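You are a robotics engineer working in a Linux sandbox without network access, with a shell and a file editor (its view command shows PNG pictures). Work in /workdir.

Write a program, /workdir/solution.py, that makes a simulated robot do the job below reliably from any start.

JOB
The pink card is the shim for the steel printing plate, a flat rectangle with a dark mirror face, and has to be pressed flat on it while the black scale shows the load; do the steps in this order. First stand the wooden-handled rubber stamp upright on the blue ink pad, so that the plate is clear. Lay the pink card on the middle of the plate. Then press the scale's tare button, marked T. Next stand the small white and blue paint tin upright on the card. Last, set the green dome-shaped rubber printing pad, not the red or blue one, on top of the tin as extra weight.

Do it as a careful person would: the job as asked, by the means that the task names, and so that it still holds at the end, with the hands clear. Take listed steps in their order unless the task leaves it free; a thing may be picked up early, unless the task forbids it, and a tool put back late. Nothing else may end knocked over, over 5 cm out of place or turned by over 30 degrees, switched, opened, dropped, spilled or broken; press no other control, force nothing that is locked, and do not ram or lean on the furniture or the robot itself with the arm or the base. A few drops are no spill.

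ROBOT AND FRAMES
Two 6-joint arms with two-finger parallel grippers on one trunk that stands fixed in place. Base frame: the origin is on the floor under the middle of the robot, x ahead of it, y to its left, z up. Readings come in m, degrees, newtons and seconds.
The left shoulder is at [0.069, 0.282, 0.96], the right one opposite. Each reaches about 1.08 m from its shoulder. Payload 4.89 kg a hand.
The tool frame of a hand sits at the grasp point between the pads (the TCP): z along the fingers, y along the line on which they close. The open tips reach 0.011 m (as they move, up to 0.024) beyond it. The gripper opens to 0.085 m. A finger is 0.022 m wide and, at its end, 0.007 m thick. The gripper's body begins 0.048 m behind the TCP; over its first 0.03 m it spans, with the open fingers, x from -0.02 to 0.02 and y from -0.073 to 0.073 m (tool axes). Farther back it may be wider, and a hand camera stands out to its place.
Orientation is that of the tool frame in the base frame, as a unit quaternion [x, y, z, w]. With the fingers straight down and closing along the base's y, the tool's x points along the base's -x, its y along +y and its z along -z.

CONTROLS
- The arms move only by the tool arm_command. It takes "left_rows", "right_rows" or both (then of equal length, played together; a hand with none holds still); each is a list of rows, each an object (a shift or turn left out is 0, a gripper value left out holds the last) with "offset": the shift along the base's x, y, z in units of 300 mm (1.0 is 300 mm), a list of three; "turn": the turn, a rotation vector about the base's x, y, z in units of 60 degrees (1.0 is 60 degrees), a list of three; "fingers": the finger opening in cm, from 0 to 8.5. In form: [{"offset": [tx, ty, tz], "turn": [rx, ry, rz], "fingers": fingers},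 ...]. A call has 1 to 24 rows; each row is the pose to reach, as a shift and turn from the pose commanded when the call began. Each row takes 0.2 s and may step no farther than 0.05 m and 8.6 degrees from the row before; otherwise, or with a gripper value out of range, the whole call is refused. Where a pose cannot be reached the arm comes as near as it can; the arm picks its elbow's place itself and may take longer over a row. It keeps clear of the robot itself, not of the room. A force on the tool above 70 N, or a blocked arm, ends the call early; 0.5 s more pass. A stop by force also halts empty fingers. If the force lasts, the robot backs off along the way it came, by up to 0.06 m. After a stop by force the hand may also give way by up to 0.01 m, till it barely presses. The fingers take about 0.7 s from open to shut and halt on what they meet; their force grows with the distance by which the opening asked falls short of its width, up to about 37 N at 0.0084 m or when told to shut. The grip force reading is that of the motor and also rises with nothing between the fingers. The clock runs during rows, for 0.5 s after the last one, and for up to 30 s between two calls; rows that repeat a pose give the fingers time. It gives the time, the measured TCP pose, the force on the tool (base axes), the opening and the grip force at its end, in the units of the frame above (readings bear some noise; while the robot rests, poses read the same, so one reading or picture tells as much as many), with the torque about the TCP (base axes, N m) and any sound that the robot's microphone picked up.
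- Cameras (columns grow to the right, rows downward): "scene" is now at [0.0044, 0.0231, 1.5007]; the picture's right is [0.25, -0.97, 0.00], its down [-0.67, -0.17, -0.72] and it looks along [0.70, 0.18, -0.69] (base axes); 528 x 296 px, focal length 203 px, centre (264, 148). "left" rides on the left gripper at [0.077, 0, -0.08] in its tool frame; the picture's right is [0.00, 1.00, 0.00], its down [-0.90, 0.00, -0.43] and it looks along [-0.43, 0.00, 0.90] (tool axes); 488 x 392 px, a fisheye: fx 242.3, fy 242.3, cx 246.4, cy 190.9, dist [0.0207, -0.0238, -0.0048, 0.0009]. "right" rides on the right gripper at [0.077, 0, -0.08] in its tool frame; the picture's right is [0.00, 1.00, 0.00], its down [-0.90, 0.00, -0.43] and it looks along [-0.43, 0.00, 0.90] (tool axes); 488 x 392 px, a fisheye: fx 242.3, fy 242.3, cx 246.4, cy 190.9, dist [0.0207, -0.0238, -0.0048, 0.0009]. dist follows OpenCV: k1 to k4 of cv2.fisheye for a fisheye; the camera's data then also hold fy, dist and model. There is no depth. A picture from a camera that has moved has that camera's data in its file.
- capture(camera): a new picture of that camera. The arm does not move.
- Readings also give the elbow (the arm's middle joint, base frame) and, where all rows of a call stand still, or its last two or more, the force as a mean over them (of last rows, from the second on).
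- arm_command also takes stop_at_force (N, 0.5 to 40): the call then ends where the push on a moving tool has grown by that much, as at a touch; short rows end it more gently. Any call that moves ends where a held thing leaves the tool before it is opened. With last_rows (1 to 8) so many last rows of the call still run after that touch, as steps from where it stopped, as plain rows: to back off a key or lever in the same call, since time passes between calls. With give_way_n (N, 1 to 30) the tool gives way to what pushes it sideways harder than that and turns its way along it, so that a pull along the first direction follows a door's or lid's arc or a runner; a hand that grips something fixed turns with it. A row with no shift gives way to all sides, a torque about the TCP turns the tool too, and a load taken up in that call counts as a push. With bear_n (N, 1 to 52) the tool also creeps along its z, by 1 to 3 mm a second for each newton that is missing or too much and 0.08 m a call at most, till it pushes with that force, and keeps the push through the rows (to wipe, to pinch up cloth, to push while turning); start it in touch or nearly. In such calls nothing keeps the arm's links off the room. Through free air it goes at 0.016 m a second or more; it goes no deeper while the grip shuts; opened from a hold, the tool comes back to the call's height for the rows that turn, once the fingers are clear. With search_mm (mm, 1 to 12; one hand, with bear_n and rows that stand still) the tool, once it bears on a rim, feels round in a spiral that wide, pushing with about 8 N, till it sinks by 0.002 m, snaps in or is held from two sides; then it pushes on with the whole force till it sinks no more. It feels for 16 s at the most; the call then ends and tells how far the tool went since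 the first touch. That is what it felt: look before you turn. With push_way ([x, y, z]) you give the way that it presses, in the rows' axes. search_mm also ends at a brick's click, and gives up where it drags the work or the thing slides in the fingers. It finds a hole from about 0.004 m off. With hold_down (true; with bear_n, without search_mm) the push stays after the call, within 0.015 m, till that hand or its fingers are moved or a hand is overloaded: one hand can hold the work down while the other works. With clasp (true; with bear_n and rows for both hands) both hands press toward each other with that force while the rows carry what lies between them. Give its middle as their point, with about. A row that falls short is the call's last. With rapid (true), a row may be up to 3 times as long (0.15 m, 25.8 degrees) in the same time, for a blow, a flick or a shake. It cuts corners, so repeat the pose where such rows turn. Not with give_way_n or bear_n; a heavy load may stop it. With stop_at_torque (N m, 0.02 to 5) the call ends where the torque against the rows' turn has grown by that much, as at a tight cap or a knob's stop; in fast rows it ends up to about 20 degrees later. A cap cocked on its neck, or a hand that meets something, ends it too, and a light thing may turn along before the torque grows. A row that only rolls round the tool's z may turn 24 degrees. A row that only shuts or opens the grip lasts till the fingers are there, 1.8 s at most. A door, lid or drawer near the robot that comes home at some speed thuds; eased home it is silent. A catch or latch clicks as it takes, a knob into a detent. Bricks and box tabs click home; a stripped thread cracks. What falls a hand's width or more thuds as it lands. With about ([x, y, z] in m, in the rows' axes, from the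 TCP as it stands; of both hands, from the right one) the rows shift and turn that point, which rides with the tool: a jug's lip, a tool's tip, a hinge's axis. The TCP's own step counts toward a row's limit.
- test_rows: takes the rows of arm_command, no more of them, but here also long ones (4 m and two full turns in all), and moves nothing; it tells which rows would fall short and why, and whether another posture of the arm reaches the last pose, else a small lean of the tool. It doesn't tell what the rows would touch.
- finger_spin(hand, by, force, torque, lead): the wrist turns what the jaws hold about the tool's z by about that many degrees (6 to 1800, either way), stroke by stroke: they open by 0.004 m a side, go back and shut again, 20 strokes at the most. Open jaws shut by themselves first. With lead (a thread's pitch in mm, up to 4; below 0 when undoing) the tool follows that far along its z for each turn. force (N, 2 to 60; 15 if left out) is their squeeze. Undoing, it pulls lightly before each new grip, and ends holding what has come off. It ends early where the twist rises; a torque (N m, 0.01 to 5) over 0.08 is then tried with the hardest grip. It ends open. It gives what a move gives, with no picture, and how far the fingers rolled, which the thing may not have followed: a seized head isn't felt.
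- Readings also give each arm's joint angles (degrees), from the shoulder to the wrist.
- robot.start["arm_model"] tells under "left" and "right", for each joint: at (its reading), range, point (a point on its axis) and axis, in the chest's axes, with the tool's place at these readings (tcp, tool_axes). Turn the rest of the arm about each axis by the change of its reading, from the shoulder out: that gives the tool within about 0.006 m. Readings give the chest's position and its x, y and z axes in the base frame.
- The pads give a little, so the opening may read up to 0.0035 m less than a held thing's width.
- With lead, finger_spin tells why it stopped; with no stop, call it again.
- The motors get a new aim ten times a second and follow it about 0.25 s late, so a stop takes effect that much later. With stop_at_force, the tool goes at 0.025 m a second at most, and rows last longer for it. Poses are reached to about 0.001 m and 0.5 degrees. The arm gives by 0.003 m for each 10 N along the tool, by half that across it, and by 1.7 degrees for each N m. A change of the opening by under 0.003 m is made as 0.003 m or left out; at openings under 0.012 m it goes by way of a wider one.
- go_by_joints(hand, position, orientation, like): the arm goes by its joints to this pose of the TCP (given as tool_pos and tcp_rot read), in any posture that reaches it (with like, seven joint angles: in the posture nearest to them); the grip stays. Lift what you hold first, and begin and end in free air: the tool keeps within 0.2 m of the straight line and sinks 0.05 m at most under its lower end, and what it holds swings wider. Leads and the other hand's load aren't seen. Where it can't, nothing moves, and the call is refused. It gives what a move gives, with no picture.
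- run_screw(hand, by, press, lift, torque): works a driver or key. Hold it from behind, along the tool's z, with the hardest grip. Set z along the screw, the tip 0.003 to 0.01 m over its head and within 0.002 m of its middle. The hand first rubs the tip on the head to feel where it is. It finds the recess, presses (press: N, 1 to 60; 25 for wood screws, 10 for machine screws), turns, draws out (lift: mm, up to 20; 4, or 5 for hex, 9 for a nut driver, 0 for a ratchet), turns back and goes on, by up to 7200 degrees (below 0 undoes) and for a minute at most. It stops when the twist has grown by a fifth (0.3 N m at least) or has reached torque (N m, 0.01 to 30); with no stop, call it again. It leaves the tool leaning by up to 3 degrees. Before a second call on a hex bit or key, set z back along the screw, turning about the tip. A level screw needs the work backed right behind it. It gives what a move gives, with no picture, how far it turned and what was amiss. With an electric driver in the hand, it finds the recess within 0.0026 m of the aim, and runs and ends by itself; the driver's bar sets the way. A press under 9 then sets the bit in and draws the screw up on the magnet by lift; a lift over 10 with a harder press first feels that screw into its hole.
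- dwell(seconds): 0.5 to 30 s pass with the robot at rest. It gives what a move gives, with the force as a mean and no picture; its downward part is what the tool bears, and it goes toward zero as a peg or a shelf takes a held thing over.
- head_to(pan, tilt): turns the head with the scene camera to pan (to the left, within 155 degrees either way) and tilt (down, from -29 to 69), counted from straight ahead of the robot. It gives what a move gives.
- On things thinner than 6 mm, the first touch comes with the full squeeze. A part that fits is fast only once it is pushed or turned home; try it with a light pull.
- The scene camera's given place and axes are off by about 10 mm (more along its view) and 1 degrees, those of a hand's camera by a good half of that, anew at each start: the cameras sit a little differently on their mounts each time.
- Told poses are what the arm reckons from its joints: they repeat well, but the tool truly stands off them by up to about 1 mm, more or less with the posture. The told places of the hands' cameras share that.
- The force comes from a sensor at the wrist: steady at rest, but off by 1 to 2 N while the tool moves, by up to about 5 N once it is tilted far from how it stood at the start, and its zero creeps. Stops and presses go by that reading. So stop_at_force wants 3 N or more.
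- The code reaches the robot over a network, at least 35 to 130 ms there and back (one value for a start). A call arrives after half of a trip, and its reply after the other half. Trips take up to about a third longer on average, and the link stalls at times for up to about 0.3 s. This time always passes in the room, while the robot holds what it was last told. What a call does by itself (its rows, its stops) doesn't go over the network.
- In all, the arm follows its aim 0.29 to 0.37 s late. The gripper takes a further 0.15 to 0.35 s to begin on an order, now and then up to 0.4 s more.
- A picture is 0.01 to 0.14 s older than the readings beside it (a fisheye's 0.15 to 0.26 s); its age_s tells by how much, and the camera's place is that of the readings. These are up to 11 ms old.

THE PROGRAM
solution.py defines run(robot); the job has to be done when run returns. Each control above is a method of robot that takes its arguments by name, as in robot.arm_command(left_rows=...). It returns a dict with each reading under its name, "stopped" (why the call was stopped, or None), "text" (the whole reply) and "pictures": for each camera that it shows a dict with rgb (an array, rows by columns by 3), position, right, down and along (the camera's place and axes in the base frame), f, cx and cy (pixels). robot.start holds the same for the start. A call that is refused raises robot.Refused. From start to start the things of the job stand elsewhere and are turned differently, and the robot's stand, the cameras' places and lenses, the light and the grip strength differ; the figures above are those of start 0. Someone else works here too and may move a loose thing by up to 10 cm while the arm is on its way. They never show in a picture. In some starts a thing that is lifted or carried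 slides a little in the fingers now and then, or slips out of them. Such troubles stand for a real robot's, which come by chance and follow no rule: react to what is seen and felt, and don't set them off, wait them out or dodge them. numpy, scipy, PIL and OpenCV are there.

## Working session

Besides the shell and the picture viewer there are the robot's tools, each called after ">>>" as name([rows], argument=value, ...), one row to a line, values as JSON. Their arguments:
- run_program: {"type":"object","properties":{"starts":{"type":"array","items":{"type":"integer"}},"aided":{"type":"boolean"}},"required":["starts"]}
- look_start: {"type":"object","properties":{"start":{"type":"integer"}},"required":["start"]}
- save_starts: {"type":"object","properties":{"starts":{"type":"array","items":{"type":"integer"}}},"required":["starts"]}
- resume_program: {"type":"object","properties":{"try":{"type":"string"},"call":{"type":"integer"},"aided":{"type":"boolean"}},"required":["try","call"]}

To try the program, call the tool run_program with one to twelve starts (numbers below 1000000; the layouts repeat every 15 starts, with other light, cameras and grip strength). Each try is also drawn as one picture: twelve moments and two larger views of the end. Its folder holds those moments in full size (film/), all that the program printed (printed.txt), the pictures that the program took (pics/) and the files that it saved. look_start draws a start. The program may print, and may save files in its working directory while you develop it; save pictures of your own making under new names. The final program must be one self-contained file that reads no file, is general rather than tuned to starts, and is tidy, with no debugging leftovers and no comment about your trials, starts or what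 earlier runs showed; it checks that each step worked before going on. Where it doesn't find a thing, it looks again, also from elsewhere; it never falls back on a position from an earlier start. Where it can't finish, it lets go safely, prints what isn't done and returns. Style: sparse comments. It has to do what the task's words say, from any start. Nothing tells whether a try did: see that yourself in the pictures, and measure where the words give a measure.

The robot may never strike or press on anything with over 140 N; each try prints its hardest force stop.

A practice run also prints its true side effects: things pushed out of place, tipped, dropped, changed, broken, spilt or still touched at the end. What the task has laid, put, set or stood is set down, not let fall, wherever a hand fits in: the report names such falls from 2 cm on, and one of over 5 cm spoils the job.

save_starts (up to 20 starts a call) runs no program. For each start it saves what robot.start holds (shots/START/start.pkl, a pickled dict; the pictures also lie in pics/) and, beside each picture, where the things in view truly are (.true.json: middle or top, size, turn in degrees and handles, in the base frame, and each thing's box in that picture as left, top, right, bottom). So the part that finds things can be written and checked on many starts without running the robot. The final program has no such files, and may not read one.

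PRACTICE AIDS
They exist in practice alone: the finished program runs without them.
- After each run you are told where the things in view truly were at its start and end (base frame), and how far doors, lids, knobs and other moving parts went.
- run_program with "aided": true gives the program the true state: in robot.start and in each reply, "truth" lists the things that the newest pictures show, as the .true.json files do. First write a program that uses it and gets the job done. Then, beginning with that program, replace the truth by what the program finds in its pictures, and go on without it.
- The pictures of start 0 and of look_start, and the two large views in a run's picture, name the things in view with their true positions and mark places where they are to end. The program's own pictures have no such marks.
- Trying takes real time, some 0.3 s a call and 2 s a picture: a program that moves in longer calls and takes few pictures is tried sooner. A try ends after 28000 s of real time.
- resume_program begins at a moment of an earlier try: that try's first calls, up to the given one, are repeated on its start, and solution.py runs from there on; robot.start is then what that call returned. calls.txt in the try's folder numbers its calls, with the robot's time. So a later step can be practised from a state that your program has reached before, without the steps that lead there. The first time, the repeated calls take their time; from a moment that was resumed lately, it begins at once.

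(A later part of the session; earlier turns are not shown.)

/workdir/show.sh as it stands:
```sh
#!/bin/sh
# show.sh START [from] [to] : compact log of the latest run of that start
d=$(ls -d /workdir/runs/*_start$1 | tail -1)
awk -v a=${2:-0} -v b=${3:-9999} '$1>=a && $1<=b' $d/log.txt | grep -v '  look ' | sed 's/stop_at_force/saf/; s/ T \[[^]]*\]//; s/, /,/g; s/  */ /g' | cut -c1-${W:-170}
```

>>> run_program(starts=[75,76,77,78,79,80,81,82,85,86,88,89], aided=true)

```text
start 75: the program ran to its end; ended at 318 s after 188 calls; force stops 0; side effects: none; picture: runs/011_start75/film.png
truly, at the start (base frame, m): rubber stamp middle [0.65, 0.133, 0.977], turned 90.0 degrees; stamp pad top [0.908, -0.267, 0.924], turned 42.0 degrees; delivery card middle [0.683, -0.071, 0.911], turned 162.0 degrees; steel printing plate middle [0.65, 0.133, 0.933], turned 90.0 degrees; ink scale tare button middle [0.542, 0.078, 0.929], slid to -0.0 (shut 0.0, open 0.002); small enamel tin middle [0.55, 0.39, 0.946], turned 72.0 degrees; spare printing pad middle [0.47, 0.274, 0.938], turned -123.0 degrees; ink scale middle [0.628, 0.133, 0.919], turned -90.0 degrees; printed green-grip toothbrush middle [0.578, -0.367, 0.923], turned 178.0 degrees; red ink cap middle [0.828, 0.36, 1.033], turned -82.0 degrees; printed pink-grip toothbrush middle [0.578, -0.407, 0.923], turned 180.0 degrees; steel curing tray middle [0.578, -0.407, 0.918], turned 90.0 degrees; thinner cap middle [0.838, 0.25, 1.033], turned -96.0 degrees; blue ink cap middle [0.828, 0.47, 1.033], turned -90.0 degrees
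truly, at the end (base frame, m): rubber stamp middle [0.907, -0.27, 0.963], turned 46.0 degrees; stamp pad top [0.909, -0.267, 0.924], turned 42.0 degrees; delivery card middle [0.651, 0.133, 0.939], turned 180.0 degrees; steel printing plate middle [0.65, 0.133, 0.933], turned 90.0 degrees; ink scale tare button middle [0.542, 0.078, 0.929], slid to -0.0 (shut 0.0, open 0.002); small enamel tin middle [0.653, 0.134, 0.976], turned 72.0 degrees; spare printing pad middle [0.653, 0.134, 1.04], turned -118.0 degrees; printed orange-grip toothbrush middle [0.578, -0.447, 0.923], turned -178.0 degrees; printed pink-grip toothbrush middle [0.578, -0.407, 0.923], turned 180.0 degrees; steel curing tray middle [0.578, -0.407, 0.918], turned 90.0 degrees; microfibre cloth middle [0.629, -0.811, 0.913], its own corners [[0.494, -0.673, 0.913], [0.49, -0.937, 0.913], [0.757, -0.944, 0.913], [0.76, -0.681, 0.914]], 100% lying open; printed green-grip toothbrush middle [0.578, -0.367, 0.923], turned 178.0 degrees; white mixing cup middle [0.77, 0.78, 0.95], turned 90.0 degrees
truly, parts that move: ink scale tare button slides from 0 (shut) to 2 (open) mm: -0 at the start, -0 to 1.4 on the way, -0 at the end; solvent spray trigger turns from 0 (shut) to 20 (open) degrees: -0 at the start, -0 to -0 on the way, -0 at the end; glass cleaner trigger turns from 0 (shut) to 20 (open) degrees: -0 at the start, -0 to -0 on the way, -0 at the end; left ink bench cupboard door turns from 0 (shut) to 94 (open) degrees: 0 at the start, 0 to 0 on the way, 0 at the end; top ink bench drawer slides from 0 (shut) to 475 (open) mm: 0 at the start, 0 to 0 on the way, 0 at the end
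calls 188, looks 43, clock 318, real 768

start 76: the program ran to its end; ended at 428 s after 257 calls; force stops 0; side effects: none; picture: runs/011_start76/film.png
truly, at the start (base frame, m): rubber stamp middle [0.6, 0.072, 0.977], turned 90.0 degrees; stamp pad top [0.835, -0.334, 0.924], turned 68.0 degrees; delivery card middle [0.463, -0.266, 0.911], turned 150.0 degrees; steel printing plate middle [0.6, 0.072, 0.933], turned 90.0 degrees; ink scale tare button middle [0.492, 0.017, 0.929], slid to -0.0 (shut 0.0, open 0.002); small enamel tin middle [0.658, 0.233, 0.946], turned -14.0 degrees; spare printing pad middle [0.495, 0.351, 0.938], turned -155.0 degrees; ink scale middle [0.578, 0.072, 0.919], turned -90.0 degrees; thinner cap middle [0.788, 0.25, 1.033], turned -96.0 degrees; red ink cap middle [0.778, 0.36, 1.033], turned -82.0 degrees; printed green-grip toothbrush middle [0.528, -0.427, 0.923], turned 178.0 degrees; thinner bottle middle [0.788, 0.25, 0.974], turned -96.0 degrees; red ink bottle middle [0.778, 0.36, 0.974], turned -82.0 degrees; blue ink cap middle [0.778, 0.47, 1.033], turned -90.0 degrees; stirring stick middle [0.818, 0.13, 0.988], turned 90.0 degrees; printed pink-grip toothbrush middle [0.528, -0.467, 0.923], turned 180.0 degrees
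truly, at the end (base frame, m): rubber stamp middle [0.833, -0.332, 0.963], turned 72.0 degrees; stamp pad top [0.835, -0.334, 0.924], turned 68.0 degrees; delivery card middle [0.602, 0.072, 0.939], turned -180.0 degrees; steel printing plate middle [0.6, 0.072, 0.933], turned 90.0 degrees; ink scale tare button middle [0.492, 0.017, 0.929], slid to -0.0 (shut 0.0, open 0.002); small enamel tin middle [0.604, 0.073, 0.976], turned -9.0 degrees; spare printing pad middle [0.605, 0.072, 1.04], turned -155.0 degrees; printed orange-grip toothbrush middle [0.528, -0.507, 0.923], turned -178.0 degrees; printed pink-grip toothbrush middle [0.528, -0.467, 0.923], turned 180.0 degrees; steel curing tray middle [0.528, -0.467, 0.918], turned 90.0 degrees; printed green-grip toothbrush middle [0.528, -0.427, 0.923], turned 178.0 degrees; microfibre cloth middle [0.579, -0.811, 0.913], its own corners [[0.444, -0.673, 0.913], [0.44, -0.937, 0.913], [0.707, -0.944, 0.913], [0.71, -0.681, 0.914]], 100% lying open; white mixing cup middle [0.72, 0.78, 0.95], turned 90.0 degrees; solvent spray trigger middle [0.808, -0.493, 1.135], turned to -0.0 degrees (shut 0.0, open 20.0); glass cleaner trigger middle [0.828, -0.643, 1.135], turned to -0.0 degrees (shut 0.0, open 20.0); blue ink cap middle [0.778, 0.47, 1.033], turned -90.0 degrees
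truly, parts that move: ink scale tare button slides from 0 (shut) to 2 (open) mm: -0 at the start, -0 to 1.4 on the way, -0 at the end; solvent spray trigger turns from 0 (shut) to 20 (open) degrees: -0 at the start, -0 to -0 on the way, -0 at the end; glass cleaner trigger turns from 0 (shut) to 20 (open) degrees: -0 at the start, -0 to -0 on the way, -0 at the end; top ink bench drawer slides from 0 (shut) to 475 (open) mm: 0 at the start, 0 to 0 on the way, 0 at the end
the card has moved
the card slipped out
calls 257, looks 58, clock 428, real 871

start 77: the program ran to its end; ended at 318 s after 185 calls; force stops 0; side effects: none; picture: runs/011_start77/film.png
truly, at the start (base frame, m): rubber stamp middle [0.6, 0.231, 0.977], turned 90.0 degrees; stamp pad top [0.588, 0.047, 0.924], turned 98.0 degrees; delivery card middle [0.458, -0.116, 0.911], turned -102.0 degrees; steel printing plate middle [0.6, 0.231, 0.933], turned 90.0 degrees; ink scale tare button middle [0.492, 0.176, 0.929], slid to -0.0 (shut 0.0, open 0.002); small enamel tin middle [0.5, 0.492, 0.946], turned -39.0 degrees; spare printing pad middle [0.613, 0.638, 0.938], turned -144.0 degrees; ink pad middle [0.552, 0.042, 0.918], turned 98.0 degrees; ink scale middle [0.578, 0.231, 0.919], turned -90.0 degrees
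truly, at the end (base frame, m): rubber stamp middle [0.588, 0.047, 0.963], turned 95.0 degrees; stamp pad top [0.588, 0.047, 0.924], turned 98.0 degrees; delivery card middle [0.602, 0.231, 0.939], turned 0.0 degrees; steel printing plate middle [0.6, 0.231, 0.933], turned 90.0 degrees; ink scale tare button middle [0.492, 0.176, 0.929], slid to -0.0 (shut 0.0, open 0.002); small enamel tin middle [0.605, 0.233, 0.976], turned -39.0 degrees; spare printing pad middle [0.603, 0.234, 1.04], turned -144.0 degrees; microfibre cloth middle [0.579, -0.761, 0.913], its own corners [[0.444, -0.623, 0.913], [0.44, -0.887, 0.913], [0.707, -0.894, 0.913], [0.71, -0.631, 0.914]], 100% lying open; printed orange-grip toothbrush middle [0.528, -0.349, 0.923], turned -178.0 degrees; blue ink cap middle [0.778, 0.52, 1.033], turned -90.0 degrees; printed pink-grip toothbrush middle [0.528, -0.309, 0.923], turned 180.0 degrees; steel curing tray middle [0.528, -0.309, 0.918], turned 90.0 degrees; blue ink bottle middle [0.778, 0.52, 0.974], turned -90.0 degrees; solvent spray trigger middle [0.808, -0.443, 1.135], turned to -0.0 degrees (shut 0.0, open 20.0); white mixing cup middle [0.72, 0.83, 0.95], turned 90.0 degrees; red ink cap middle [0.778, 0.41, 1.033], turned -82.0 degrees
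truly, parts that move: ink scale tare button slides from 0 (shut) to 2 (open) mm: -0 at the start, -0 to 1.5 on the way, -0 at the end; glass cleaner trigger turns from 0 (shut) to 20 (open) degrees: -0 at the start, -0 to -0 on the way, -0 at the end; solvent spray trigger turns from 0 (shut) to 20 (open) degrees: -0 at the start, -0 to -0 on the way, -0 at the end; top ink bench drawer slides from 0 (shut) to 475 (open) mm: 0 at the start, 0 to 0 on the way, 0 at the end; second ink bench drawer slides from 0 (shut) to 475 (open) mm: 0 at the start, 0 to 0 on the way, 0 at the end
calls 185, looks 43, clock 318, real 754

start 78: the program ran to its end; ended at 335 s after 193 calls; force stops 0; side effects: none; picture: runs/011_start78/film.png
truly, at the start (base frame, m): rubber stamp middle [0.6, 0.164, 0.977], turned 90.0 degrees; stamp pad top [0.792, -0.276, 0.924], turned 61.0 degrees; delivery card middle [0.407, -0.041, 0.911], turned 100.0 degrees; steel printing plate middle [0.6, 0.164, 0.933], turned 90.0 degrees; ink scale tare button middle [0.492, 0.109, 0.929], slid to -0.0 (shut 0.0, open 0.002); small enamel tin middle [0.678, 0.408, 0.946], turned -126.0 degrees; spare printing pad middle [0.385, 0.397, 0.938], turned 7.0 degrees; blue ink cap middle [0.778, 0.47, 1.033], turned -90.0 degrees; red ink cap middle [0.778, 0.36, 1.033], turned -82.0 degrees; blue ink bottle middle [0.778, 0.47, 0.974], turned -90.0 degrees; red ink bottle middle [0.778, 0.36, 0.974], turned -82.0 degrees; ink scale middle [0.578, 0.164, 0.919], turned -90.0 degrees; thinner cap middle [0.788, 0.25, 1.033], turned -96.0 degrees; thinner bottle middle [0.788, 0.25, 0.974], turned -96.0 degrees; top ink bench drawer middle [0.605, 0.621, 0.778], slid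 to 0.0 (shut 0.0, open 0.475); spent sponge middle [0.828, 0.63, 0.926]
truly, at the end (base frame, m): rubber stamp middle [0.79, -0.276, 0.963], turned 65.0 degrees; stamp pad top [0.792, -0.276, 0.924], turned 61.0 degrees; delivery card middle [0.601, 0.163, 0.939], turned 180.0 degrees; steel printing plate middle [0.6, 0.164, 0.933], turned 90.0 degrees; ink scale tare button middle [0.492, 0.109, 0.929], slid to -0.0 (shut 0.0, open 0.002); small enamel tin middle [0.603, 0.163, 0.976], turned -126.0 degrees; spare printing pad middle [0.603, 0.163, 1.04], turned 6.0 degrees; printed orange-grip toothbrush middle [0.528, -0.416, 0.923], turned -178.0 degrees; microfibre cloth middle [0.579, -0.811, 0.913], its own corners [[0.444, -0.673, 0.913], [0.44, -0.937, 0.913], [0.707, -0.944, 0.913], [0.71, -0.681, 0.914]], 100% lying open; printed pink-grip toothbrush middle [0.528, -0.376, 0.923], turned 180.0 degrees; steel curing tray middle [0.528, -0.376, 0.918], turned 90.0 degrees; printed green-grip toothbrush middle [0.528, -0.336, 0.923], turned 178.0 degrees; white mixing cup middle [0.72, 0.78, 0.95], turned 90.0 degrees; solvent spray trigger middle [0.808, -0.493, 1.135], turned to -0.0 degrees (shut 0.0, open 20.0); glass cleaner trigger middle [0.828, -0.643, 1.135], turned to -0.0 degrees (shut 0.0, open 20.0); blue ink cap middle [0.778, 0.47, 1.033], turned -90.0 degrees
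truly, parts that move: ink scale tare button slides from 0 (shut) to 2 (open) mm: -0 at the start, -0 to 1.4 on the way, -0 at the end; top ink bench drawer slides from 0 (shut) to 475 (open) mm: 0 at the start, 0 to 0 on the way, 0 at the end; solvent spray trigger turns from 0 (shut) to 20 (open) degrees: -0 at the start, -0 to -0 on the way, -0 at the end; glass cleaner trigger turns from 0 (shut) to 20 (open) degrees: -0 at the start, -0 to -0 on the way, -0 at the end; left ink bench cupboard door turns from 0 (shut) to 94 (open) degrees: 0 at the start, 0 to 0 on the way, 0 at the end
calls 193, looks 44, clock 335, real 714

start 79: the program ran to its end; ended at 313 s after 186 calls; force stops 0; side effects: none; picture: runs/011_start79/film.png
truly, at the start (base frame, m): rubber stamp middle [0.65, 0.127, 0.977], turned 90.0 degrees; stamp pad top [0.873, -0.188, 0.924], turned -162.0 degrees; delivery card middle [0.542, -0.056, 0.911], turned -58.0 degrees; steel printing plate middle [0.65, 0.127, 0.933], turned 90.0 degrees; ink scale tare button middle [0.542, 0.072, 0.929], slid to -0.0 (shut 0.0, open 0.002); small enamel tin middle [0.459, 0.448, 0.946], turned 2.0 degrees; spare printing pad middle [0.583, 0.525, 0.938], turned -37.0 degrees; ink scale middle [0.628, 0.127, 0.919], turned -90.0 degrees; red ink cap middle [0.828, 0.31, 1.033], turned -82.0 degrees; stirring stick middle [0.868, 0.08, 0.988], turned 90.0 degrees; thinner cap middle [0.838, 0.2, 1.033], turned -96.0 degrees; blue ink cap middle [0.828, 0.42, 1.033], turned -90.0 degrees
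truly, at the end (base frame, m): rubber stamp middle [0.871, -0.188, 0.963], turned 21.0 degrees; stamp pad top [0.873, -0.188, 0.924], turned -162.0 degrees; delivery card middle [0.651, 0.126, 0.939], turned 0.0 degrees; steel printing plate middle [0.65, 0.127, 0.933], turned 90.0 degrees; ink scale tare button middle [0.542, 0.072, 0.929], slid to -0.0 (shut 0.0, open 0.002); small enamel tin middle [0.652, 0.128, 0.976], turned 2.0 degrees; spare printing pad middle [0.652, 0.126, 1.04], turned -37.0 degrees; printed orange-grip toothbrush middle [0.578, -0.453, 0.923], turned -178.0 degrees; printed pink-grip toothbrush middle [0.578, -0.413, 0.923], turned 180.0 degrees; steel curing tray middle [0.578, -0.413, 0.918], turned 90.0 degrees; printed green-grip toothbrush middle [0.578, -0.373, 0.923], turned 178.0 degrees; microfibre cloth middle [0.629, -0.861, 0.913], its own corners [[0.494, -0.723, 0.913], [0.49, -0.987, 0.913], [0.757, -0.994, 0.913], [0.76, -0.731, 0.914]], 100% lying open; white mixing cup middle [0.77, 0.73, 0.95], turned 90.0 degrees
truly, parts that move: ink scale tare button slides from 0 (shut) to 2 (open) mm: -0 at the start, -0 to 1.5 on the way, -0 at the end; solvent spray trigger turns from 0 (shut) to 20 (open) degrees: -0 at the start, -0 to -0 on the way, -0 at the end; left ink bench cupboard door turns from 0 (shut) to 94 (open) degrees: 0 at the start, 0 to 0 on the way, 0 at the end; top ink bench drawer slides from 0 (shut) to 475 (open) mm: 0 at the start, 0 to 0 on the way, 0 at the end; second ink bench drawer slides from 0 (shut) to 475 (open) mm: 0 at the start, 0 to 0 on the way, 0 at the end
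calls 186, looks 43, clock 313, real 770

start 80: the program ran to its end; ended at 288 s after 174 calls; force stops 0; side effects: none; picture: runs/011_start80/film.png
truly, at the start (base frame, m): rubber stamp middle [0.6, 0.104, 0.977], turned 90.0 degrees; stamp pad top [0.874, -0.074, 0.924], turned -151.0 degrees; delivery card middle [0.467, -0.105, 0.911], turned 129.0 degrees; steel printing plate middle [0.6, 0.104, 0.933], turned 90.0 degrees; ink scale tare button middle [0.492, 0.049, 0.929], slid to -0.0 (shut 0.0, open 0.002); small enamel tin middle [0.642, 0.465, 0.946], turned -128.0 degrees; spare printing pad middle [0.52, 0.512, 0.938], turned -47.0 degrees; red ink cap middle [0.778, 0.31, 1.033], turned -82.0 degrees; blue ink cap middle [0.778, 0.42, 1.033], turned -90.0 degrees; red ink bottle middle [0.778, 0.31, 0.974], turned -82.0 degrees; blue ink bottle middle [0.778, 0.42, 0.974], turned -90.0 degrees; thinner cap middle [0.788, 0.2, 1.033], turned -96.0 degrees; ink scale middle [0.578, 0.104, 0.919], turned -90.0 degrees; thinner bottle middle [0.788, 0.2, 0.974], turned -96.0 degrees; top ink bench drawer middle [0.604, 0.572, 0.778], slid to 0.0 (shut 0.0, open 0.475); stirring stick middle [0.818, 0.08, 0.988], turned 90.0 degrees
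truly, at the end (base frame, m): rubber stamp middle [0.872, -0.074, 0.963], turned 33.0 degrees; stamp pad top [0.874, -0.074, 0.924], turned -151.0 degrees; delivery card middle [0.602, 0.106, 0.939], turned 180.0 degrees; steel printing plate middle [0.6, 0.104, 0.933], turned 90.0 degrees; ink scale tare button middle [0.492, 0.049, 0.929], slid to -0.0 (shut 0.0, open 0.002); small enamel tin middle [0.605, 0.107, 0.976], turned -128.0 degrees; spare printing pad middle [0.604, 0.107, 1.04], turned -47.0 degrees; printed orange-grip toothbrush middle [0.528, -0.476, 0.923], turned -178.0 degrees; printed pink-grip toothbrush middle [0.528, -0.436, 0.923], turned -180.0 degrees; steel curing tray middle [0.528, -0.436, 0.918], turned 90.0 degrees; printed green-grip toothbrush middle [0.528, -0.396, 0.923], turned 178.0 degrees; microfibre cloth middle [0.58, -0.861, 0.913], its own corners [[0.444, -0.723, 0.913], [0.441, -0.987, 0.913], [0.707, -0.994, 0.913], [0.711, -0.73, 0.914]], 100% lying open; white mixing cup middle [0.72, 0.73, 0.95], turned 90.0 degrees; solvent spray trigger middle [0.808, -0.543, 1.135], turned to -0.0 degrees (shut 0.0, open 20.0); solvent spray middle [0.808, -0.58, 1.045], turned -90.0 degrees; blue ink cap middle [0.778, 0.42, 1.033], turned -90.0 degrees
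truly, parts that move: ink scale tare button slides from 0 (shut) to 2 (open) mm: -0 at the start, -0 to 1.5 on the way, -0 at the end; top ink bench drawer slides from 0 (shut) to 475 (open) mm: 0 at the start, 0 to 0 on the way, 0 at the end; solvent spray trigger turns from 0 (shut) to 20 (open) degrees: -0 at the start, -0 to -0 on the way, -0 at the end; glass cleaner trigger turns from 0 (shut) to 20 (open) degrees: -0 at the start, -0 to -0 on the way, -0 at the end; left ink bench cupboard door turns from 0 (shut) to 94 (open) degrees: 0 at the start, 0 to 0 on the way, 0 at the end; second ink bench drawer slides from 0 (shut) to 475 (open) mm: 0 at the start, 0 to 0 on the way, 0 at the end
calls 174, looks 40, clock 288, real 672

start 81: the program ran to its end; ended at 308 s after 189 calls; force stops 0; side effects: none; picture: runs/011_start81/film.png
truly, at the start (base frame, m): rubber stamp middle [0.6, 0.11, 0.977], turned 90.0 degrees; stamp pad top [0.58, -0.062, 0.924], turned -86.0 degrees; delivery card middle [0.412, -0.192, 0.911], turned 17.0 degrees; steel printing plate middle [0.6, 0.11, 0.933], turned 90.0 degrees; ink scale tare button middle [0.492, 0.055, 0.929], slid to -0.0 (shut 0.0, open 0.002); small enamel tin middle [0.621, 0.411, 0.946], turned -75.0 degrees; spare printing pad middle [0.398, 0.514, 0.938], turned 159.0 degrees; ink pad middle [0.616, -0.059, 0.918], turned -86.0 degrees; ink scale middle [0.578, 0.11, 0.919], turned -90.0 degrees; blue ink cap middle [0.778, 0.47, 1.033], turned -90.0 degrees; red ink cap middle [0.778, 0.36, 1.033], turned -82.0 degrees; blue ink bottle middle [0.778, 0.47, 0.974], turned -90.0 degrees; red ink bottle middle [0.778, 0.36, 0.974], turned -82.0 degrees; stirring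 stick middle [0.818, 0.13, 0.988], turned 90.0 degrees; thinner cap middle [0.788, 0.25, 1.033], turned -96.0 degrees; stick pot middle [0.818, 0.11, 0.947], turned 90.0 degrees
truly, at the end (base frame, m): rubber stamp middle [0.579, -0.063, 0.963], turned 99.0 degrees; stamp pad top [0.58, -0.062, 0.924], turned -86.0 degrees; delivery card middle [0.6, 0.111, 0.939], turned 0.0 degrees; steel printing plate middle [0.6, 0.11, 0.933], turned 90.0 degrees; ink scale tare button middle [0.492, 0.055, 0.929], slid to -0.0 (shut 0.0, open 0.002); small enamel tin middle [0.603, 0.111, 0.976], turned -75.0 degrees; spare printing pad middle [0.603, 0.11, 1.04], turned 159.0 degrees; printed orange-grip toothbrush middle [0.528, -0.47, 0.923], turned -178.0 degrees; printed pink-grip toothbrush middle [0.528, -0.43, 0.923], turned 180.0 degrees; steel curing tray middle [0.528, -0.43, 0.918], turned 90.0 degrees; printed green-grip toothbrush middle [0.528, -0.39, 0.923], turned 178.0 degrees; microfibre cloth middle [0.579, -0.811, 0.913], its own corners [[0.444, -0.673, 0.913], [0.44, -0.937, 0.913], [0.707, -0.944, 0.913], [0.71, -0.681, 0.914]], 100% lying open; white mixing cup middle [0.72, 0.78, 0.95], turned 90.0 degrees; solvent spray trigger middle [0.808, -0.493, 1.135], turned to -0.0 degrees (shut 0.0, open 20.0); blue ink cap middle [0.778, 0.47, 1.033], turned -90.0 degrees; glass cleaner trigger middle [0.828, -0.643, 1.135], turned to -0.0 degrees (shut 0.0, open 20.0)
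truly, parts that move: ink scale tare button slides from 0 (shut) to 2 (open) mm: -0 at the start, -0 to 1.5 on the way, -0 at the end; solvent spray trigger turns from 0 (shut) to 20 (open) degrees: -0 at the start, -0 to -0 on the way, -0 at the end; glass cleaner trigger turns from 0 (shut) to 20 (open) degrees: -0 at the start, -0 to -0 on the way, -0 at the end; top ink bench drawer slides from 0 (shut) to 475 (open) mm: 0 at the start, 0 to 0 on the way, 0 at the end; second ink bench drawer slides from 0 (shut) to 475 (open) mm: 0 at the start, 0 to 0 on the way, 0 at the end
calls 189, looks 44, clock 308, real 766

start 82: the program ran to its end; ended at 317 s after 186 calls; force stops 0; side effects: none; picture: runs/011_start82/film.png
truly, at the start (base frame, m): rubber stamp middle [0.623, 0.03, 0.977], turned 90.0 degrees; stamp pad top [0.601, -0.193, 0.924], turned -152.0 degrees; delivery card middle [0.365, -0.25, 0.911], turned -85.0 degrees; steel printing plate middle [0.623, 0.03, 0.933], turned 90.0 degrees; ink scale tare button middle [0.515, -0.025, 0.929], slid to -0.0 (shut 0.0, open 0.002); small enamel tin middle [0.602, 0.425, 0.946], turned -11.0 degrees; spare printing pad middle [0.425, 0.155, 0.938], turned 101.0 degrees; thinner cap middle [0.738, 0.25, 1.033], turned -96.0 degrees; red ink cap middle [0.728, 0.36, 1.033], turned -82.0 degrees; ink pad middle [0.618, -0.225, 0.918], turned -152.0 degrees; thinner bottle middle [0.738, 0.25, 0.974], turned -96.0 degrees; red ink bottle middle [0.728, 0.36, 0.974], turned -82.0 degrees; blue ink cap middle [0.728, 0.47, 1.033], turned -90.0 degrees; stirring stick middle [0.768, 0.13, 0.988], turned 90.0 degrees; ink scale middle [0.601, 0.03, 0.919], turned -90.0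 degrees; blue ink bottle middle [0.728, 0.47, 0.974], turned -90.0 degrees
truly, at the end (base frame, m): rubber stamp middle [0.6, -0.192, 0.963], turned 31.0 degrees; stamp pad top [0.601, -0.193, 0.924], turned -152.0 degrees; delivery card middle [0.623, 0.031, 0.939], turned 0.0 degrees; steel printing plate middle [0.623, 0.03, 0.933], turned 90.0 degrees; ink scale tare button middle [0.515, -0.025, 0.929], slid to -0.0 (shut 0.0, open 0.002); small enamel tin middle [0.625, 0.032, 0.976], turned -12.0 degrees; spare printing pad middle [0.625, 0.031, 1.04], turned 101.0 degrees; printed orange-grip toothbrush middle [0.551, -0.55, 0.923], turned -178.0 degrees; printed pink-grip toothbrush middle [0.551, -0.51, 0.923], turned 180.0 degrees; steel curing tray middle [0.551, -0.51, 0.918], turned 90.0 degrees; printed green-grip toothbrush middle [0.551, -0.47, 0.923], turned 178.0 degrees; microfibre cloth middle [0.529, -0.811, 0.913], its own corners [[0.394, -0.673, 0.913], [0.39, -0.937, 0.913], [0.657, -0.944, 0.913], [0.66, -0.681, 0.914]], 100% lying open; glass cleaner trigger middle [0.778, -0.643, 1.135], turned to -0.0 degrees (shut 0.0, open 20.0); solvent spray trigger middle [0.758, -0.493, 1.135], turned to -0.0 degrees (shut 0.0, open 20.0); blue ink cap middle [0.728, 0.47, 1.033], turned -90.0 degrees; white mixing cup middle [0.67, 0.78, 0.95], turned 90.0 degrees
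truly, parts that move: ink scale tare button slides from 0 (shut) to 2 (open) mm: -0 at the start, -0 to 1.5 on the way, -0 at the end; glass cleaner trigger turns from 0 (shut) to 20 (open) degrees: -0 at the start, -0 to -0 on the way, -0 at the end; solvent spray trigger turns from 0 (shut) to 20 (open) degrees: -0 at the start, -0 to -0 on the way, -0 at the end; top ink bench drawer slides from 0 (shut) to 475 (open) mm: 0 at the start, 0 to 0 on the way, 0 at the end
calls 186, looks 43, clock 317, real 777

start 85: the program ran to its end; ended at 395 s after 245 calls; force stops 0; side effects: none; picture: runs/011_start85/film.png
truly, at the start (base frame, m): rubber stamp middle [0.65, 0.111, 0.977], turned 90.0 degrees; stamp pad top [0.724, -0.292, 0.924], turned 1.0 degrees; delivery card middle [0.479, -0.264, 0.911], turned -9.0 degrees; steel printing plate middle [0.65, 0.111, 0.933], turned 90.0 degrees; ink scale tare button middle [0.542, 0.056, 0.929], slid to -0.0 (shut 0.0, open 0.002); small enamel tin middle [0.647, 0.391, 0.946], turned -3.0 degrees; spare printing pad middle [0.453, 0.243, 0.938], turned -2.0 degrees; ink scale middle [0.628, 0.111, 0.919], turned -90.0 degrees; red ink cap middle [0.828, 0.31, 1.033], turned -82.0 degrees; blue ink cap middle [0.828, 0.42, 1.033], turned -90.0 degrees; thinner cap middle [0.838, 0.2, 1.033], turned -96.0 degrees
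truly, at the end (base frame, m): rubber stamp middle [0.72, -0.29, 0.963], turned 3.0 degrees; stamp pad top [0.724, -0.292, 0.924], turned 1.0 degrees; delivery card middle [0.641, -0.019, 0.911], turned 0.0 degrees; steel printing plate middle [0.65, 0.111, 0.933], turned 90.0 degrees; ink scale tare button middle [0.542, 0.056, 0.929], slid to -0.0 (shut 0.0, open 0.002); small enamel tin middle [0.64, -0.018, 0.948], turned 15.0 degrees; spare printing pad middle [0.639, -0.015, 1.012], turned 1.0 degrees; printed orange-grip toothbrush middle [0.578, -0.469, 0.923], turned -178.0 degrees; printed pink-grip toothbrush middle [0.578, -0.429, 0.923], turned 180.0 degrees; steel curing tray middle [0.578, -0.429, 0.918], turned 90.0 degrees; printed green-grip toothbrush middle [0.578, -0.389, 0.923], turned 178.0 degrees; microfibre cloth middle [0.629, -0.861, 0.913], its own corners [[0.494, -0.723, 0.913], [0.49, -0.987, 0.913], [0.757, -0.994, 0.913], [0.76, -0.731, 0.914]], 100% lying open; white mixing cup middle [0.77, 0.73, 0.95], turned 90.0 degrees; solvent spray trigger middle [0.858, -0.543, 1.135], turned to -0.0 degrees (shut 0.0, open 20.0)
truly, parts that move: ink scale tare button slides from 0 (shut) to 2 (open) mm: -0 at the start, -0 to 1.4 on the way, -0 at the end; solvent spray trigger turns from 0 (shut) to 20 (open) degrees: -0 at the start, -0 to -0 on the way, -0 at the end; middle ink bench cupboard door turns from 0 (shut) to 94 (open) degrees: 0 at the start, 0 to 0 on the way, 0 at the end; left ink bench cupboard door turns from 0 (shut) to 94 (open) degrees: 0 at the start, 0 to 0 on the way, 0 at the end; top ink bench drawer slides from 0 (shut) to 475 (open) mm: 0 at the start, 0 to 0 on the way, 0 at the end
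the green pad has moved
the green pad slipped out
calls 245, looks 56, clock 395, real 901

start 86: the program ran to its end; ended at 270 s after 209 calls; force stops 0; side effects: none; picture: runs/011_start86/film.png
truly, at the start (base frame, m): rubber stamp middle [0.6, 0.129, 0.977], turned 90.0 degrees; stamp pad top [0.759, -0.126, 0.924], turned 66.0 degrees; delivery card middle [0.451, -0.237, 0.911], turned 147.0 degrees; steel printing plate middle [0.6, 0.129, 0.933], turned 90.0 degrees; ink scale tare button middle [0.492, 0.074, 0.929], slid to -0.0 (shut 0.0, open 0.002); small enamel tin middle [0.444, 0.468, 0.946], turned -23.0 degrees; spare printing pad middle [0.538, 0.515, 0.938], turned -172.0 degrees; ink scale middle [0.578, 0.129, 0.919], turned -90.0 degrees; red ink cap middle [0.778, 0.36, 1.033], turned -82.0 degrees; thinner cap middle [0.788, 0.25, 1.033], turned -96.0 degrees; blue ink cap middle [0.778, 0.47, 1.033], turned -90.0 degrees; ink pad middle [0.726, -0.111, 0.918], turned 66.0 degrees; red ink bottle middle [0.778, 0.36, 0.974], turned -82.0 degrees; printed green-grip toothbrush middle [0.528, -0.371, 0.923], turned 178.0 degrees; thinner bottle middle [0.788, 0.25, 0.974], turned -96.0 degrees; blue ink bottle middle [0.778, 0.47, 0.974], turned -90.0 degrees
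truly, at the end (base frame, m): rubber stamp middle [0.759, -0.126, 0.963], turned 68.0 degrees; stamp pad top [0.759, -0.126, 0.924], turned 66.0 degrees; delivery card middle [0.383, -0.191, 0.911], turned 160.0 degrees; steel printing plate middle [0.6, 0.129, 0.933], turned 90.0 degrees; ink scale tare button middle [0.492, 0.074, 0.929], slid to -0.0 (shut 0.0, open 0.002); small enamel tin middle [0.444, 0.468, 0.946], turned -23.0 degrees; spare printing pad middle [0.538, 0.515, 0.938], turned -172.0 degrees; printed orange-grip toothbrush middle [0.528, -0.451, 0.923], turned -178.0 degrees; printed pink-grip toothbrush middle [0.528, -0.411, 0.923], turned -180.0 degrees; steel curing tray middle [0.528, -0.411, 0.918], turned 90.0 degrees; microfibre cloth middle [0.58, -0.811, 0.913], its own corners [[0.444, -0.673, 0.913], [0.44, -0.937, 0.913], [0.707, -0.944, 0.913], [0.711, -0.68, 0.914]], 100% lying open; printed green-grip toothbrush middle [0.528, -0.371, 0.923], turned 178.0 degrees; white mixing cup middle [0.72, 0.78, 0.95], turned 90.0 degrees; solvent spray trigger middle [0.808, -0.493, 1.135], turned to -0.0 degrees (shut 0.0, open 20.0); glass cleaner trigger middle [0.828, -0.643, 1.135], turned to -0.0 degrees (shut 0.0, open 20.0); blue ink cap middle [0.778, 0.47, 1.033], turned -90.0 degrees
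truly, parts that move: ink scale tare button slides from 0 (shut) to 2 (open) mm: -0 at the start, -0 to -0 on the way, -0 at the end; solvent spray trigger turns from 0 (shut) to 20 (open) degrees: -0 at the start, -0 to -0 on the way, -0 at the end; glass cleaner trigger turns from 0 (shut) to 20 (open) degrees: -0 at the start, -0 to -0 on the way, -0 at the end; top ink bench drawer slides from 0 (shut) to 475 (open) mm: 0 at the start, 0 to 0 on the way, 0 at the end
the card is not where it was
the card is not where it was
the card is not where it was
the card is not where it was
the card is not where it was
the card is not where it was
the card is not where it was
the card is not where it was
the card is not where it was
the card is not where it was
the card is not where it was
the card is not where it was
the card is not where it was
the card is not where it was
the card is not where it was
the card is not where it was
the card is not where it was
too many setbacks; not done: laying the card on the plate, taring the scale, standing the tin on the card, setting the green pad on the tin
calls 209, looks 56, clock 270, real 694

start 88: the program ran to its end; ended at 296 s after 173 calls; force stops 0; side effects: none; picture: runs/011_start88/film.png
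truly, at the start (base frame, m): rubber stamp middle [0.65, 0.138, 0.977], turned 90.0 degrees; stamp pad top [0.636, -0.104, 0.924], turned -137.0 degrees; delivery card middle [0.482, -0.059, 0.911], turned -19.0 degrees; steel printing plate middle [0.65, 0.138, 0.933], turned 90.0 degrees; ink scale tare button middle [0.542, 0.083, 0.929], slid to -0.0 (shut 0.0, open 0.002); small enamel tin middle [0.543, 0.523, 0.946], turned 114.0 degrees; spare printing pad middle [0.585, 0.343, 0.938], turned -86.0 degrees; ink scale middle [0.628, 0.138, 0.919], turned -90.0 degrees; ink pad middle [0.661, -0.131, 0.918], turned -137.0 degrees
truly, at the end (base frame, m): rubber stamp middle [0.636, -0.104, 0.963], turned 41.0 degrees; stamp pad top [0.636, -0.104, 0.924], turned -137.0 degrees; delivery card middle [0.652, 0.14, 0.939], turned 0.0 degrees; steel printing plate middle [0.65, 0.138, 0.933], turned 90.0 degrees; ink scale tare button middle [0.542, 0.083, 0.929], slid to -0.0 (shut 0.0, open 0.002); small enamel tin middle [0.653, 0.141, 0.976], turned 114.0 degrees; spare printing pad middle [0.652, 0.141, 1.04], turned -86.0 degrees; printed orange-grip toothbrush middle [0.578, -0.442, 0.923], turned -178.0 degrees; printed pink-grip toothbrush middle [0.578, -0.402, 0.923], turned -180.0 degrees; steel curing tray middle [0.578, -0.402, 0.918], turned 90.0 degrees; microfibre cloth middle [0.63, -0.811, 0.913], its own corners [[0.494, -0.673, 0.913], [0.49, -0.937, 0.913], [0.757, -0.944, 0.913], [0.761, -0.68, 0.914]], 100% lying open; printed green-grip toothbrush middle [0.578, -0.362, 0.923], turned 178.0 degrees; white mixing cup middle [0.77, 0.78, 0.95], turned 90.0 degrees
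truly, parts that move: ink scale tare button slides from 0 (shut) to 2 (open) mm: -0 at the start, -0 to 1.5 on the way, -0 at the end; solvent spray trigger turns from 0 (shut) to 20 (open) degrees: -0 at the start, -0 to -0 on the way, -0 at the end; left ink bench cupboard door turns from 0 (shut) to 94 (open) degrees: 0 at the start, 0 to 0 on the way, 0 at the end; top ink bench drawer slides from 0 (shut) to 475 (open) mm: 0 at the start, 0 to 0 on the way, 0 at the end; second ink bench drawer slides from 0 (shut) to 475 (open) mm: 0 at the start, 0 to 0 on the way, 0 at the end
calls 173, looks 40, clock 296, real 661

start 89: the program ran to its end; ended at 504 s after 296 calls; force stops 0; side effects: none; picture: runs/011_start89/film.png
truly, at the start (base frame, m): rubber stamp middle [0.6, 0.09, 0.977], turned 90.0 degrees; stamp pad top [0.714, -0.278, 0.924], turned -100.0 degrees; delivery card middle [0.549, -0.265, 0.911], turned 179.0 degrees; steel printing plate middle [0.6, 0.09, 0.933], turned 90.0 degrees; ink scale tare button middle [0.492, 0.035, 0.929], slid to -0.0 (shut 0.0, open 0.002); small enamel tin middle [0.672, 0.413, 0.946], turned 99.0 degrees; spare printing pad middle [0.405, 0.088, 0.938], turned 119.0 degrees; red ink cap middle [0.778, 0.36, 1.033], turned -82.0 degrees; thinner cap middle [0.788, 0.25, 1.033], turned -96.0 degrees; red ink bottle middle [0.778, 0.36, 0.974], turned -82.0 degrees; blue ink cap middle [0.778, 0.47, 1.033], turned -90.0 degrees; ink scale middle [0.578, 0.09, 0.919], turned -90.0 degrees; thinner bottle middle [0.788, 0.25, 0.974], turned -96.0 degrees; stirring stick middle [0.818, 0.13, 0.988], turned 90.0 degrees; blue ink bottle middle [0.778, 0.47, 0.974], turned -90.0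 degrees; printed green-grip toothbrush middle [0.528, -0.41, 0.923], turned 178.0 degrees
truly, at the end (base frame, m): rubber stamp middle [0.714, -0.275, 0.963], turned 83.0 degrees; stamp pad top [0.714, -0.278, 0.924], turned -100.0 degrees; delivery card middle [0.601, 0.091, 0.939], turned 180.0 degrees; steel printing plate middle [0.6, 0.09, 0.933], turned 90.0 degrees; ink scale tare button middle [0.492, 0.035, 0.929], slid to -0.0 (shut 0.0, open 0.002); small enamel tin middle [0.603, 0.091, 0.976], turned 99.0 degrees; spare printing pad middle [0.603, 0.092, 1.04], turned 119.0 degrees; printed orange-grip toothbrush middle [0.528, -0.49, 0.923], turned -178.0 degrees; printed pink-grip toothbrush middle [0.528, -0.45, 0.923], turned 180.0 degrees; steel curing tray middle [0.528, -0.45, 0.918], turned 90.0 degrees; printed green-grip toothbrush middle [0.528, -0.41, 0.923], turned 178.0 degrees; microfibre cloth middle [0.579, -0.811, 0.913], its own corners [[0.444, -0.673, 0.913], [0.44, -0.937, 0.913], [0.707, -0.944, 0.913], [0.71, -0.681, 0.914]], 100% lying open; white mixing cup middle [0.72, 0.78, 0.95], turned 90.0 degrees; solvent spray trigger middle [0.808, -0.493, 1.135], turned to -0.0 degrees (shut 0.0, open 20.0); blue ink cap middle [0.778, 0.47, 1.033], turned -90.0 degrees; glass cleaner trigger middle [0.828, -0.643, 1.135], turned to -0.0 degrees (shut 0.0, open 20.0)
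truly, parts that move: ink scale tare button slides from 0 (shut) to 2 (open) mm: -0 at the start, -0 to 1.4 on the way, -0 at the end; solvent spray trigger turns from 0 (shut) to 20 (open) degrees: -0 at the start, -0 to -0 on the way, -0 at the end; glass cleaner trigger turns from 0 (shut) to 20 (open) degrees: -0 at the start, -0 to -0 on the way, -0 at the end; top ink bench drawer slides from 0 (shut) to 475 (open) mm: 0 at the start, 0 to 0 on the way, 0 at the end
no room to set the green pad down
the tin is not to be seen; not done: setting the green pad on the tin
calls 296, looks 75, clock 504, real 985
```

```bash
cd /workdir; echo 85; W=140 ./show.sh 85 130 | grep -v ' cmd .*{} .*op 0.08' | sed 's/ tilt 0//' | tail -n +1 | cut -c1-135 | grep -v 'FIND'
```

```text
85
130 229.0 cmd left 23 {} [0.5413,0.0566,1.0257] F [0.1,0.3,0.4] op 0.0 25.6 
131 229.9 cmd left 1 {} [0.5401,0.057,1.0247] F [0.2,0.2,0.3] op 0.0 26.0 
133 231.0 SEE scale True [0.6504 0.1119 0.938 ] 0.0 err [0.4 0.9] 0.0 true [0.65 0.111 0.933] 0.4s
134 234.9 cmd left 13 {'saf': 4} [0.5413,0.0567,0.9594] F [0.3,0.2,0.4] op 0.0 25.7 
135 237.1 cmd left 8 {'saf': 4} [0.5411,0.0568,0.953] F [0.0,0.2,2.4] op 0.0 23.4 STOP stopped in row 8 (left hand): the force on the t
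136 238.6 cmd left 4 {} [0.5407,0.0569,1.0239] F [0.3,0.3,-0.5] op 0.0 25.6 
138 239.6 STAND tin card
140 240.9 SEE card True [0.6529 0.1125 0.938 ] -0.2 err [0.9 1.5] -0.2 true [0.652 0.111 0.939] 0.1s
140 240.9 PICK tin card
145 250.3 SEE tin True [0.6463 0.3919 0.91 ] 0.0 err [-0.7 0.9] 0.0 true [0.647 0.391 0.946] 0.0s
147 254.3 cmd left 11 {'saf': 5} [0.6463,0.3917,0.9553] F [0.2,0.2,0.5] op 0.0852 0.0 
149 255.4 SEE tin True [0.6452 0.3915 0.91 ] 0.0 err [-1.8 0.5] 0.0 true [0.647 0.391 0.946] 0.0s
150 257.5 cmd left 3 {} [0.6463,0.3917,0.9556] F [0.7,0.0,0.9] op 0.0741 32.7 
150 257.5 PUT left tin card
151 258.7 cmd left 2 {} [0.6457,0.3919,0.9869] F [0.2,0.4,-3.0] op 0.0741 33.0 
152 262.4 cmd left 15 {} [0.6535,0.1128,1.0189] F [-0.1,0.8,-2.7] op 0.0741 32.5 
154 263.5 HELD tin true-TCP [ 0.006 0.001 -0.043] tilt 1
154 263.5 SEE card True [0.6482 0.0439 0.928 ] -9.2 err [2.2 2.9] 2.8 true [0.646 0.041 0.934] tilt 16 0.3s
155 265.7 cmd left 5 {} [0.6474,0.0438,1.0172] F [0.4,1.6,-0.5] op 0.0741 32.6 
156 266.8 cmd left 1 {} [0.6476,0.0435,1.0169] F [-1.7,1.0,15.5] op 0.0741 33.0 
158 267.9 HELD tin true-TCP [ 0.006 0.002 -0.043]
158 267.9 SEE card True [0.6467 0.0053 0.91 ] 7.9 err [3.7 5.3] 7.9 true [0.643 0. 0.921] tilt 18 0.6s
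159 270.0 cmd left 3 {} [0.6461,0.0059,1.0084] F [-0.2,2.0,2.5] op 0.0741 32.8 
160 270.9 cmd left 1 {} [0.6464,0.0022,1.0039] F [-1.7,-4.4,24.1] op 0.0744 33.1 
162 272.0 HELD tin true-TCP [ 0.007 0.003 -0.039] tilt 4
162 272.0 SEE card True [ 0.6443 -0.0032 0.91 ] -3.0 err [ 1.3 -0.2] -1.0 true [ 0.643 -0.003 0.927] tilt 4 0.1s
163 273.4 cmd left 9 {'saf': 4.5} [0.647,0.0028,1.0] F [-0.1,0.3,-2.9] op 0.0756 33.2 STOP stopped in row 3 (left hand): the force on t
164 275.3 cmd left 24 {'saf': 4.5} [0.6465,0.0037,0.9964] F [0.7,0.5,-2.1] op 0.0756 32.9 STOP stopped in row 6 (left hand): the force 
165 276.7 cmd left 24 {'saf': 6.5} [0.6464,0.0036,0.9964] F [0.7,0.3,-2.6] op 0.0756 32.8 STOP stopped in row 4 (left hand): the force 
169 281.0 SEE tin True [ 0.6476 -0.043 0.9115] 0.1 err [-0.4 1. ] 0.0 true [ 0.648 -0.044 0.948] 0.1s
169 281.0 STAND tin card
171 282.2 SEE card True [ 0.6399 -0.0179 0.91 ] 0.2 err [-1.1 1.1] 0.2 true [ 0.641 -0.019 0.911] 0.1s
171 282.2 PICK tin card
175 287.3 SEE tin True [ 0.6482 -0.0431 0.9115] 0.1 err [0.2 0.9] 0.0 true [ 0.648 -0.044 0.948] 0.0s
177 291.3 cmd left 11 {'saf': 5} [0.648,-0.0428,0.956] F [0.2,0.3,0.5] op 0.0852 0.0 
179 292.4 SEE tin True [ 0.6483 -0.043 0.9115] 0.1 err [0.3 1. ] 0.0 true [ 0.648 -0.044 0.948] 0.0s
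180 294.2 cmd left 3 {} [0.6479,-0.0429,0.9562] F [0.2,0.2,1.2] op 0.0732 32.9 
180 294.2 PUT left tin card
181 295.4 cmd left 2 {} [0.6479,-0.0431,1.0047] F [0.6,0.6,-3.0] op 0.0732 33.2 
182 296.6 cmd left 2 {} [0.6392,-0.0176,1.0045] F [0.7,-0.2,-3.0] op 0.0732 32.9 
183 297.5 cmd left 1 {} [0.6398,-0.0177,0.9903] F [0.1,0.4,-2.5] op 0.0732 33.4 
185 298.5 HELD tin true-TCP [ 0.001 -0. -0.008] tilt 1
185 298.5 SEE card True [ 0.6404 -0.0187 0.91 ] 0.1 err [-0.6 0.3] 0.1 true [ 0.641 -0.019 0.911] 0.1s
186 300.7 cmd left 6 {'saf': 4.5} [0.6402,-0.018,0.9628] F [0.4,0.3,-3.1] op 0.0732 32.9 
187 302.7 cmd left 13 {'saf': 4.5} [0.6393,-0.0177,0.9566] F [0.5,0.0,-1.4] op 0.0732 32.6 STOP stopped in row 7 (left hand): the force
191 307.0 SEE tin True [ 0.6395 -0.0174 0.9115] 0.1 err [-0.5 0.6] 0.0 true [ 0.64 -0.018 0.948] 0.0s
191 307.0 STAND green pad tin
193 308.2 SEE tin True [ 0.6394 -0.0174 0.9115] 0.1 err [-0.6 0.6] 0.0 true [ 0.64 -0.018 0.948] 0.0s
193 308.2 PICK green pad tin
197 315.0 SEE green pad True [0.4914 0.3311 0.91 ] 0.0 err [0.4 1.1] 0.0 true [0.491 0.33 0.938] 0.0s
197 315.0 RAISED in pick Setback('the green pad has moved')
197 315.0 RAISED in stand Setback('the green pad has moved')
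197 315.0 LET_GO
198 316.7 STAND green pad tin
201 322.2 SEE tin True [ 0.639 -0.0171 0.9115] 0.1 err [-1. 0.9] 0.0 true [ 0.64 -0.018 0.948] 0.0s
201 322.2 PICK green pad tin
205 329.3 SEE green pad True [0.491 0.3309 0.91 ] 0.0 err [0. 0.9] 0.0 true [0.491 0.33 0.938] 0.0s
207 333.3 cmd left 11 {'saf': 5} [0.4913,0.3303,0.938] F [0.2,0.3,0.6] op 0.0852 0.0 
209 334.4 SEE green pad True [0.4911 0.3311 0.91 ] 0.0 err [0.1 1.1] 0.0 true [0.491 0.33 0.938] 0.0s
210 336.4 cmd left 3 {} [0.4911,0.3298,0.9404] F [-0.7,-1.3,6.0] op 0.0519 28.5 
210 336.4 PUT left green pad tin
211 337.8 cmd left 2 {} [0.491,0.3311,0.9697] F [0.3,-0.4,-0.2] op 0.0456 1.6 
212 338.3 cmd left 22 {} [0.4919,0.3293,0.9704] F [0.1,1.4,0.5] op 0.0429 1.1 STOP stopped in row 1 (left hand): the held thing left th
212 338.3 RAISED in put Setback('the green pad slipped out')
212 338.3 RAISED in stand Setback('the green pad slipped out')
212 338.3 LET_GO
213 339.9 cmd left 4 {} [0.4918,0.3291,1.0402] F [0.5,0.2,-0.4] op 0.0423 0.0 
213 339.9 STAND green pad tin
217 347.7 SEE tin True [ 0.639 -0.0173 0.9115] 0.1 err [-1. 0.7] 0.0 true [ 0.64 -0.018 0.948] 0.0s
220 353.8 SEE green pad True [0.4908 0.3301 0.91 ] 0.0 err [-0.2 0.1] 0.0 true [0.491 0.33 0.938] 0.1s
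220 353.8 PICK green pad tin
224 358.2 SEE green pad True [0.4912 0.3305 0.91 ] 0.0 err [0.2 0.5] 0.0 true [0.491 0.33 0.938] 0.0s
226 362.2 cmd left 11 {'saf': 5} [0.4907,0.3307,0.938] F [0.4,0.2,0.5] op 0.0852 0.1 
228 363.3 SEE green pad True [0.4917 0.3307 0.91 ] 0.0 err [0.7 0.7] 0.0 true [0.491 0.33 0.938] 0.0s
229 365.6 cmd left 3 {} [0.4906,0.33,0.9406] F [-0.9,-3.2,7.1] op 0.0519 28.7 
229 365.6 PUT left green pad tin
230 366.9 cmd left 2 {} [0.4911,0.3309,0.9696] F [0.4,0.4,-1.4] op 0.0516 28.3 
231 372.0 cmd left 22 {} [0.6385,-0.0183,1.0485] F [0.4,0.5,-1.0] op 0.0516 28.1 
233 373.0 HELD green pad true-TCP [ 0.001 0.002 -0.002]
233 373.0 SEE tin False [ 0.639 -0.0173 0.9115] 0.1 err [-1. 0.7] 0.0 true [ 0.64 -0.018 0.948] 0.0s
234 374.9 cmd left 5 {} [0.7034,-0.0173,1.0477] F [0.0,0.0,-0.4] op 0.0516 27.4 
236 376.0 HELD green pad true-TCP [ 0.001 0.002 -0.003]
236 376.0 SEE tin True [ 0.6395 -0.017 0.9115] 0.1 err [-0.5 1. ] 0.0 true [ 0.64 -0.018 0.948] 0.0s
237 377.9 cmd left 5 {} [0.6384,-0.0185,1.0481] F [1.1,0.1,-1.2] op 0.0516 28.0 
238 379.8 cmd left 6 {'saf': 4.5} [0.6386,-0.0178,1.0202] F [0.0,0.0,-0.2] op 0.0516 28.2 
239 381.9 cmd left 13 {'saf': 4.5} [0.6386,-0.0178,1.015] F [0.0,0.4,0.7] op 0.0516 28.1 STOP stopped in row 8 (left hand): the force o
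243 386.3 SEE green pad True [ 0.6394 -0.0144 0.9835] 0.0 err [0.4 0.6] 0.0 true [ 0.639 -0.015 1.012] 0.0s
```

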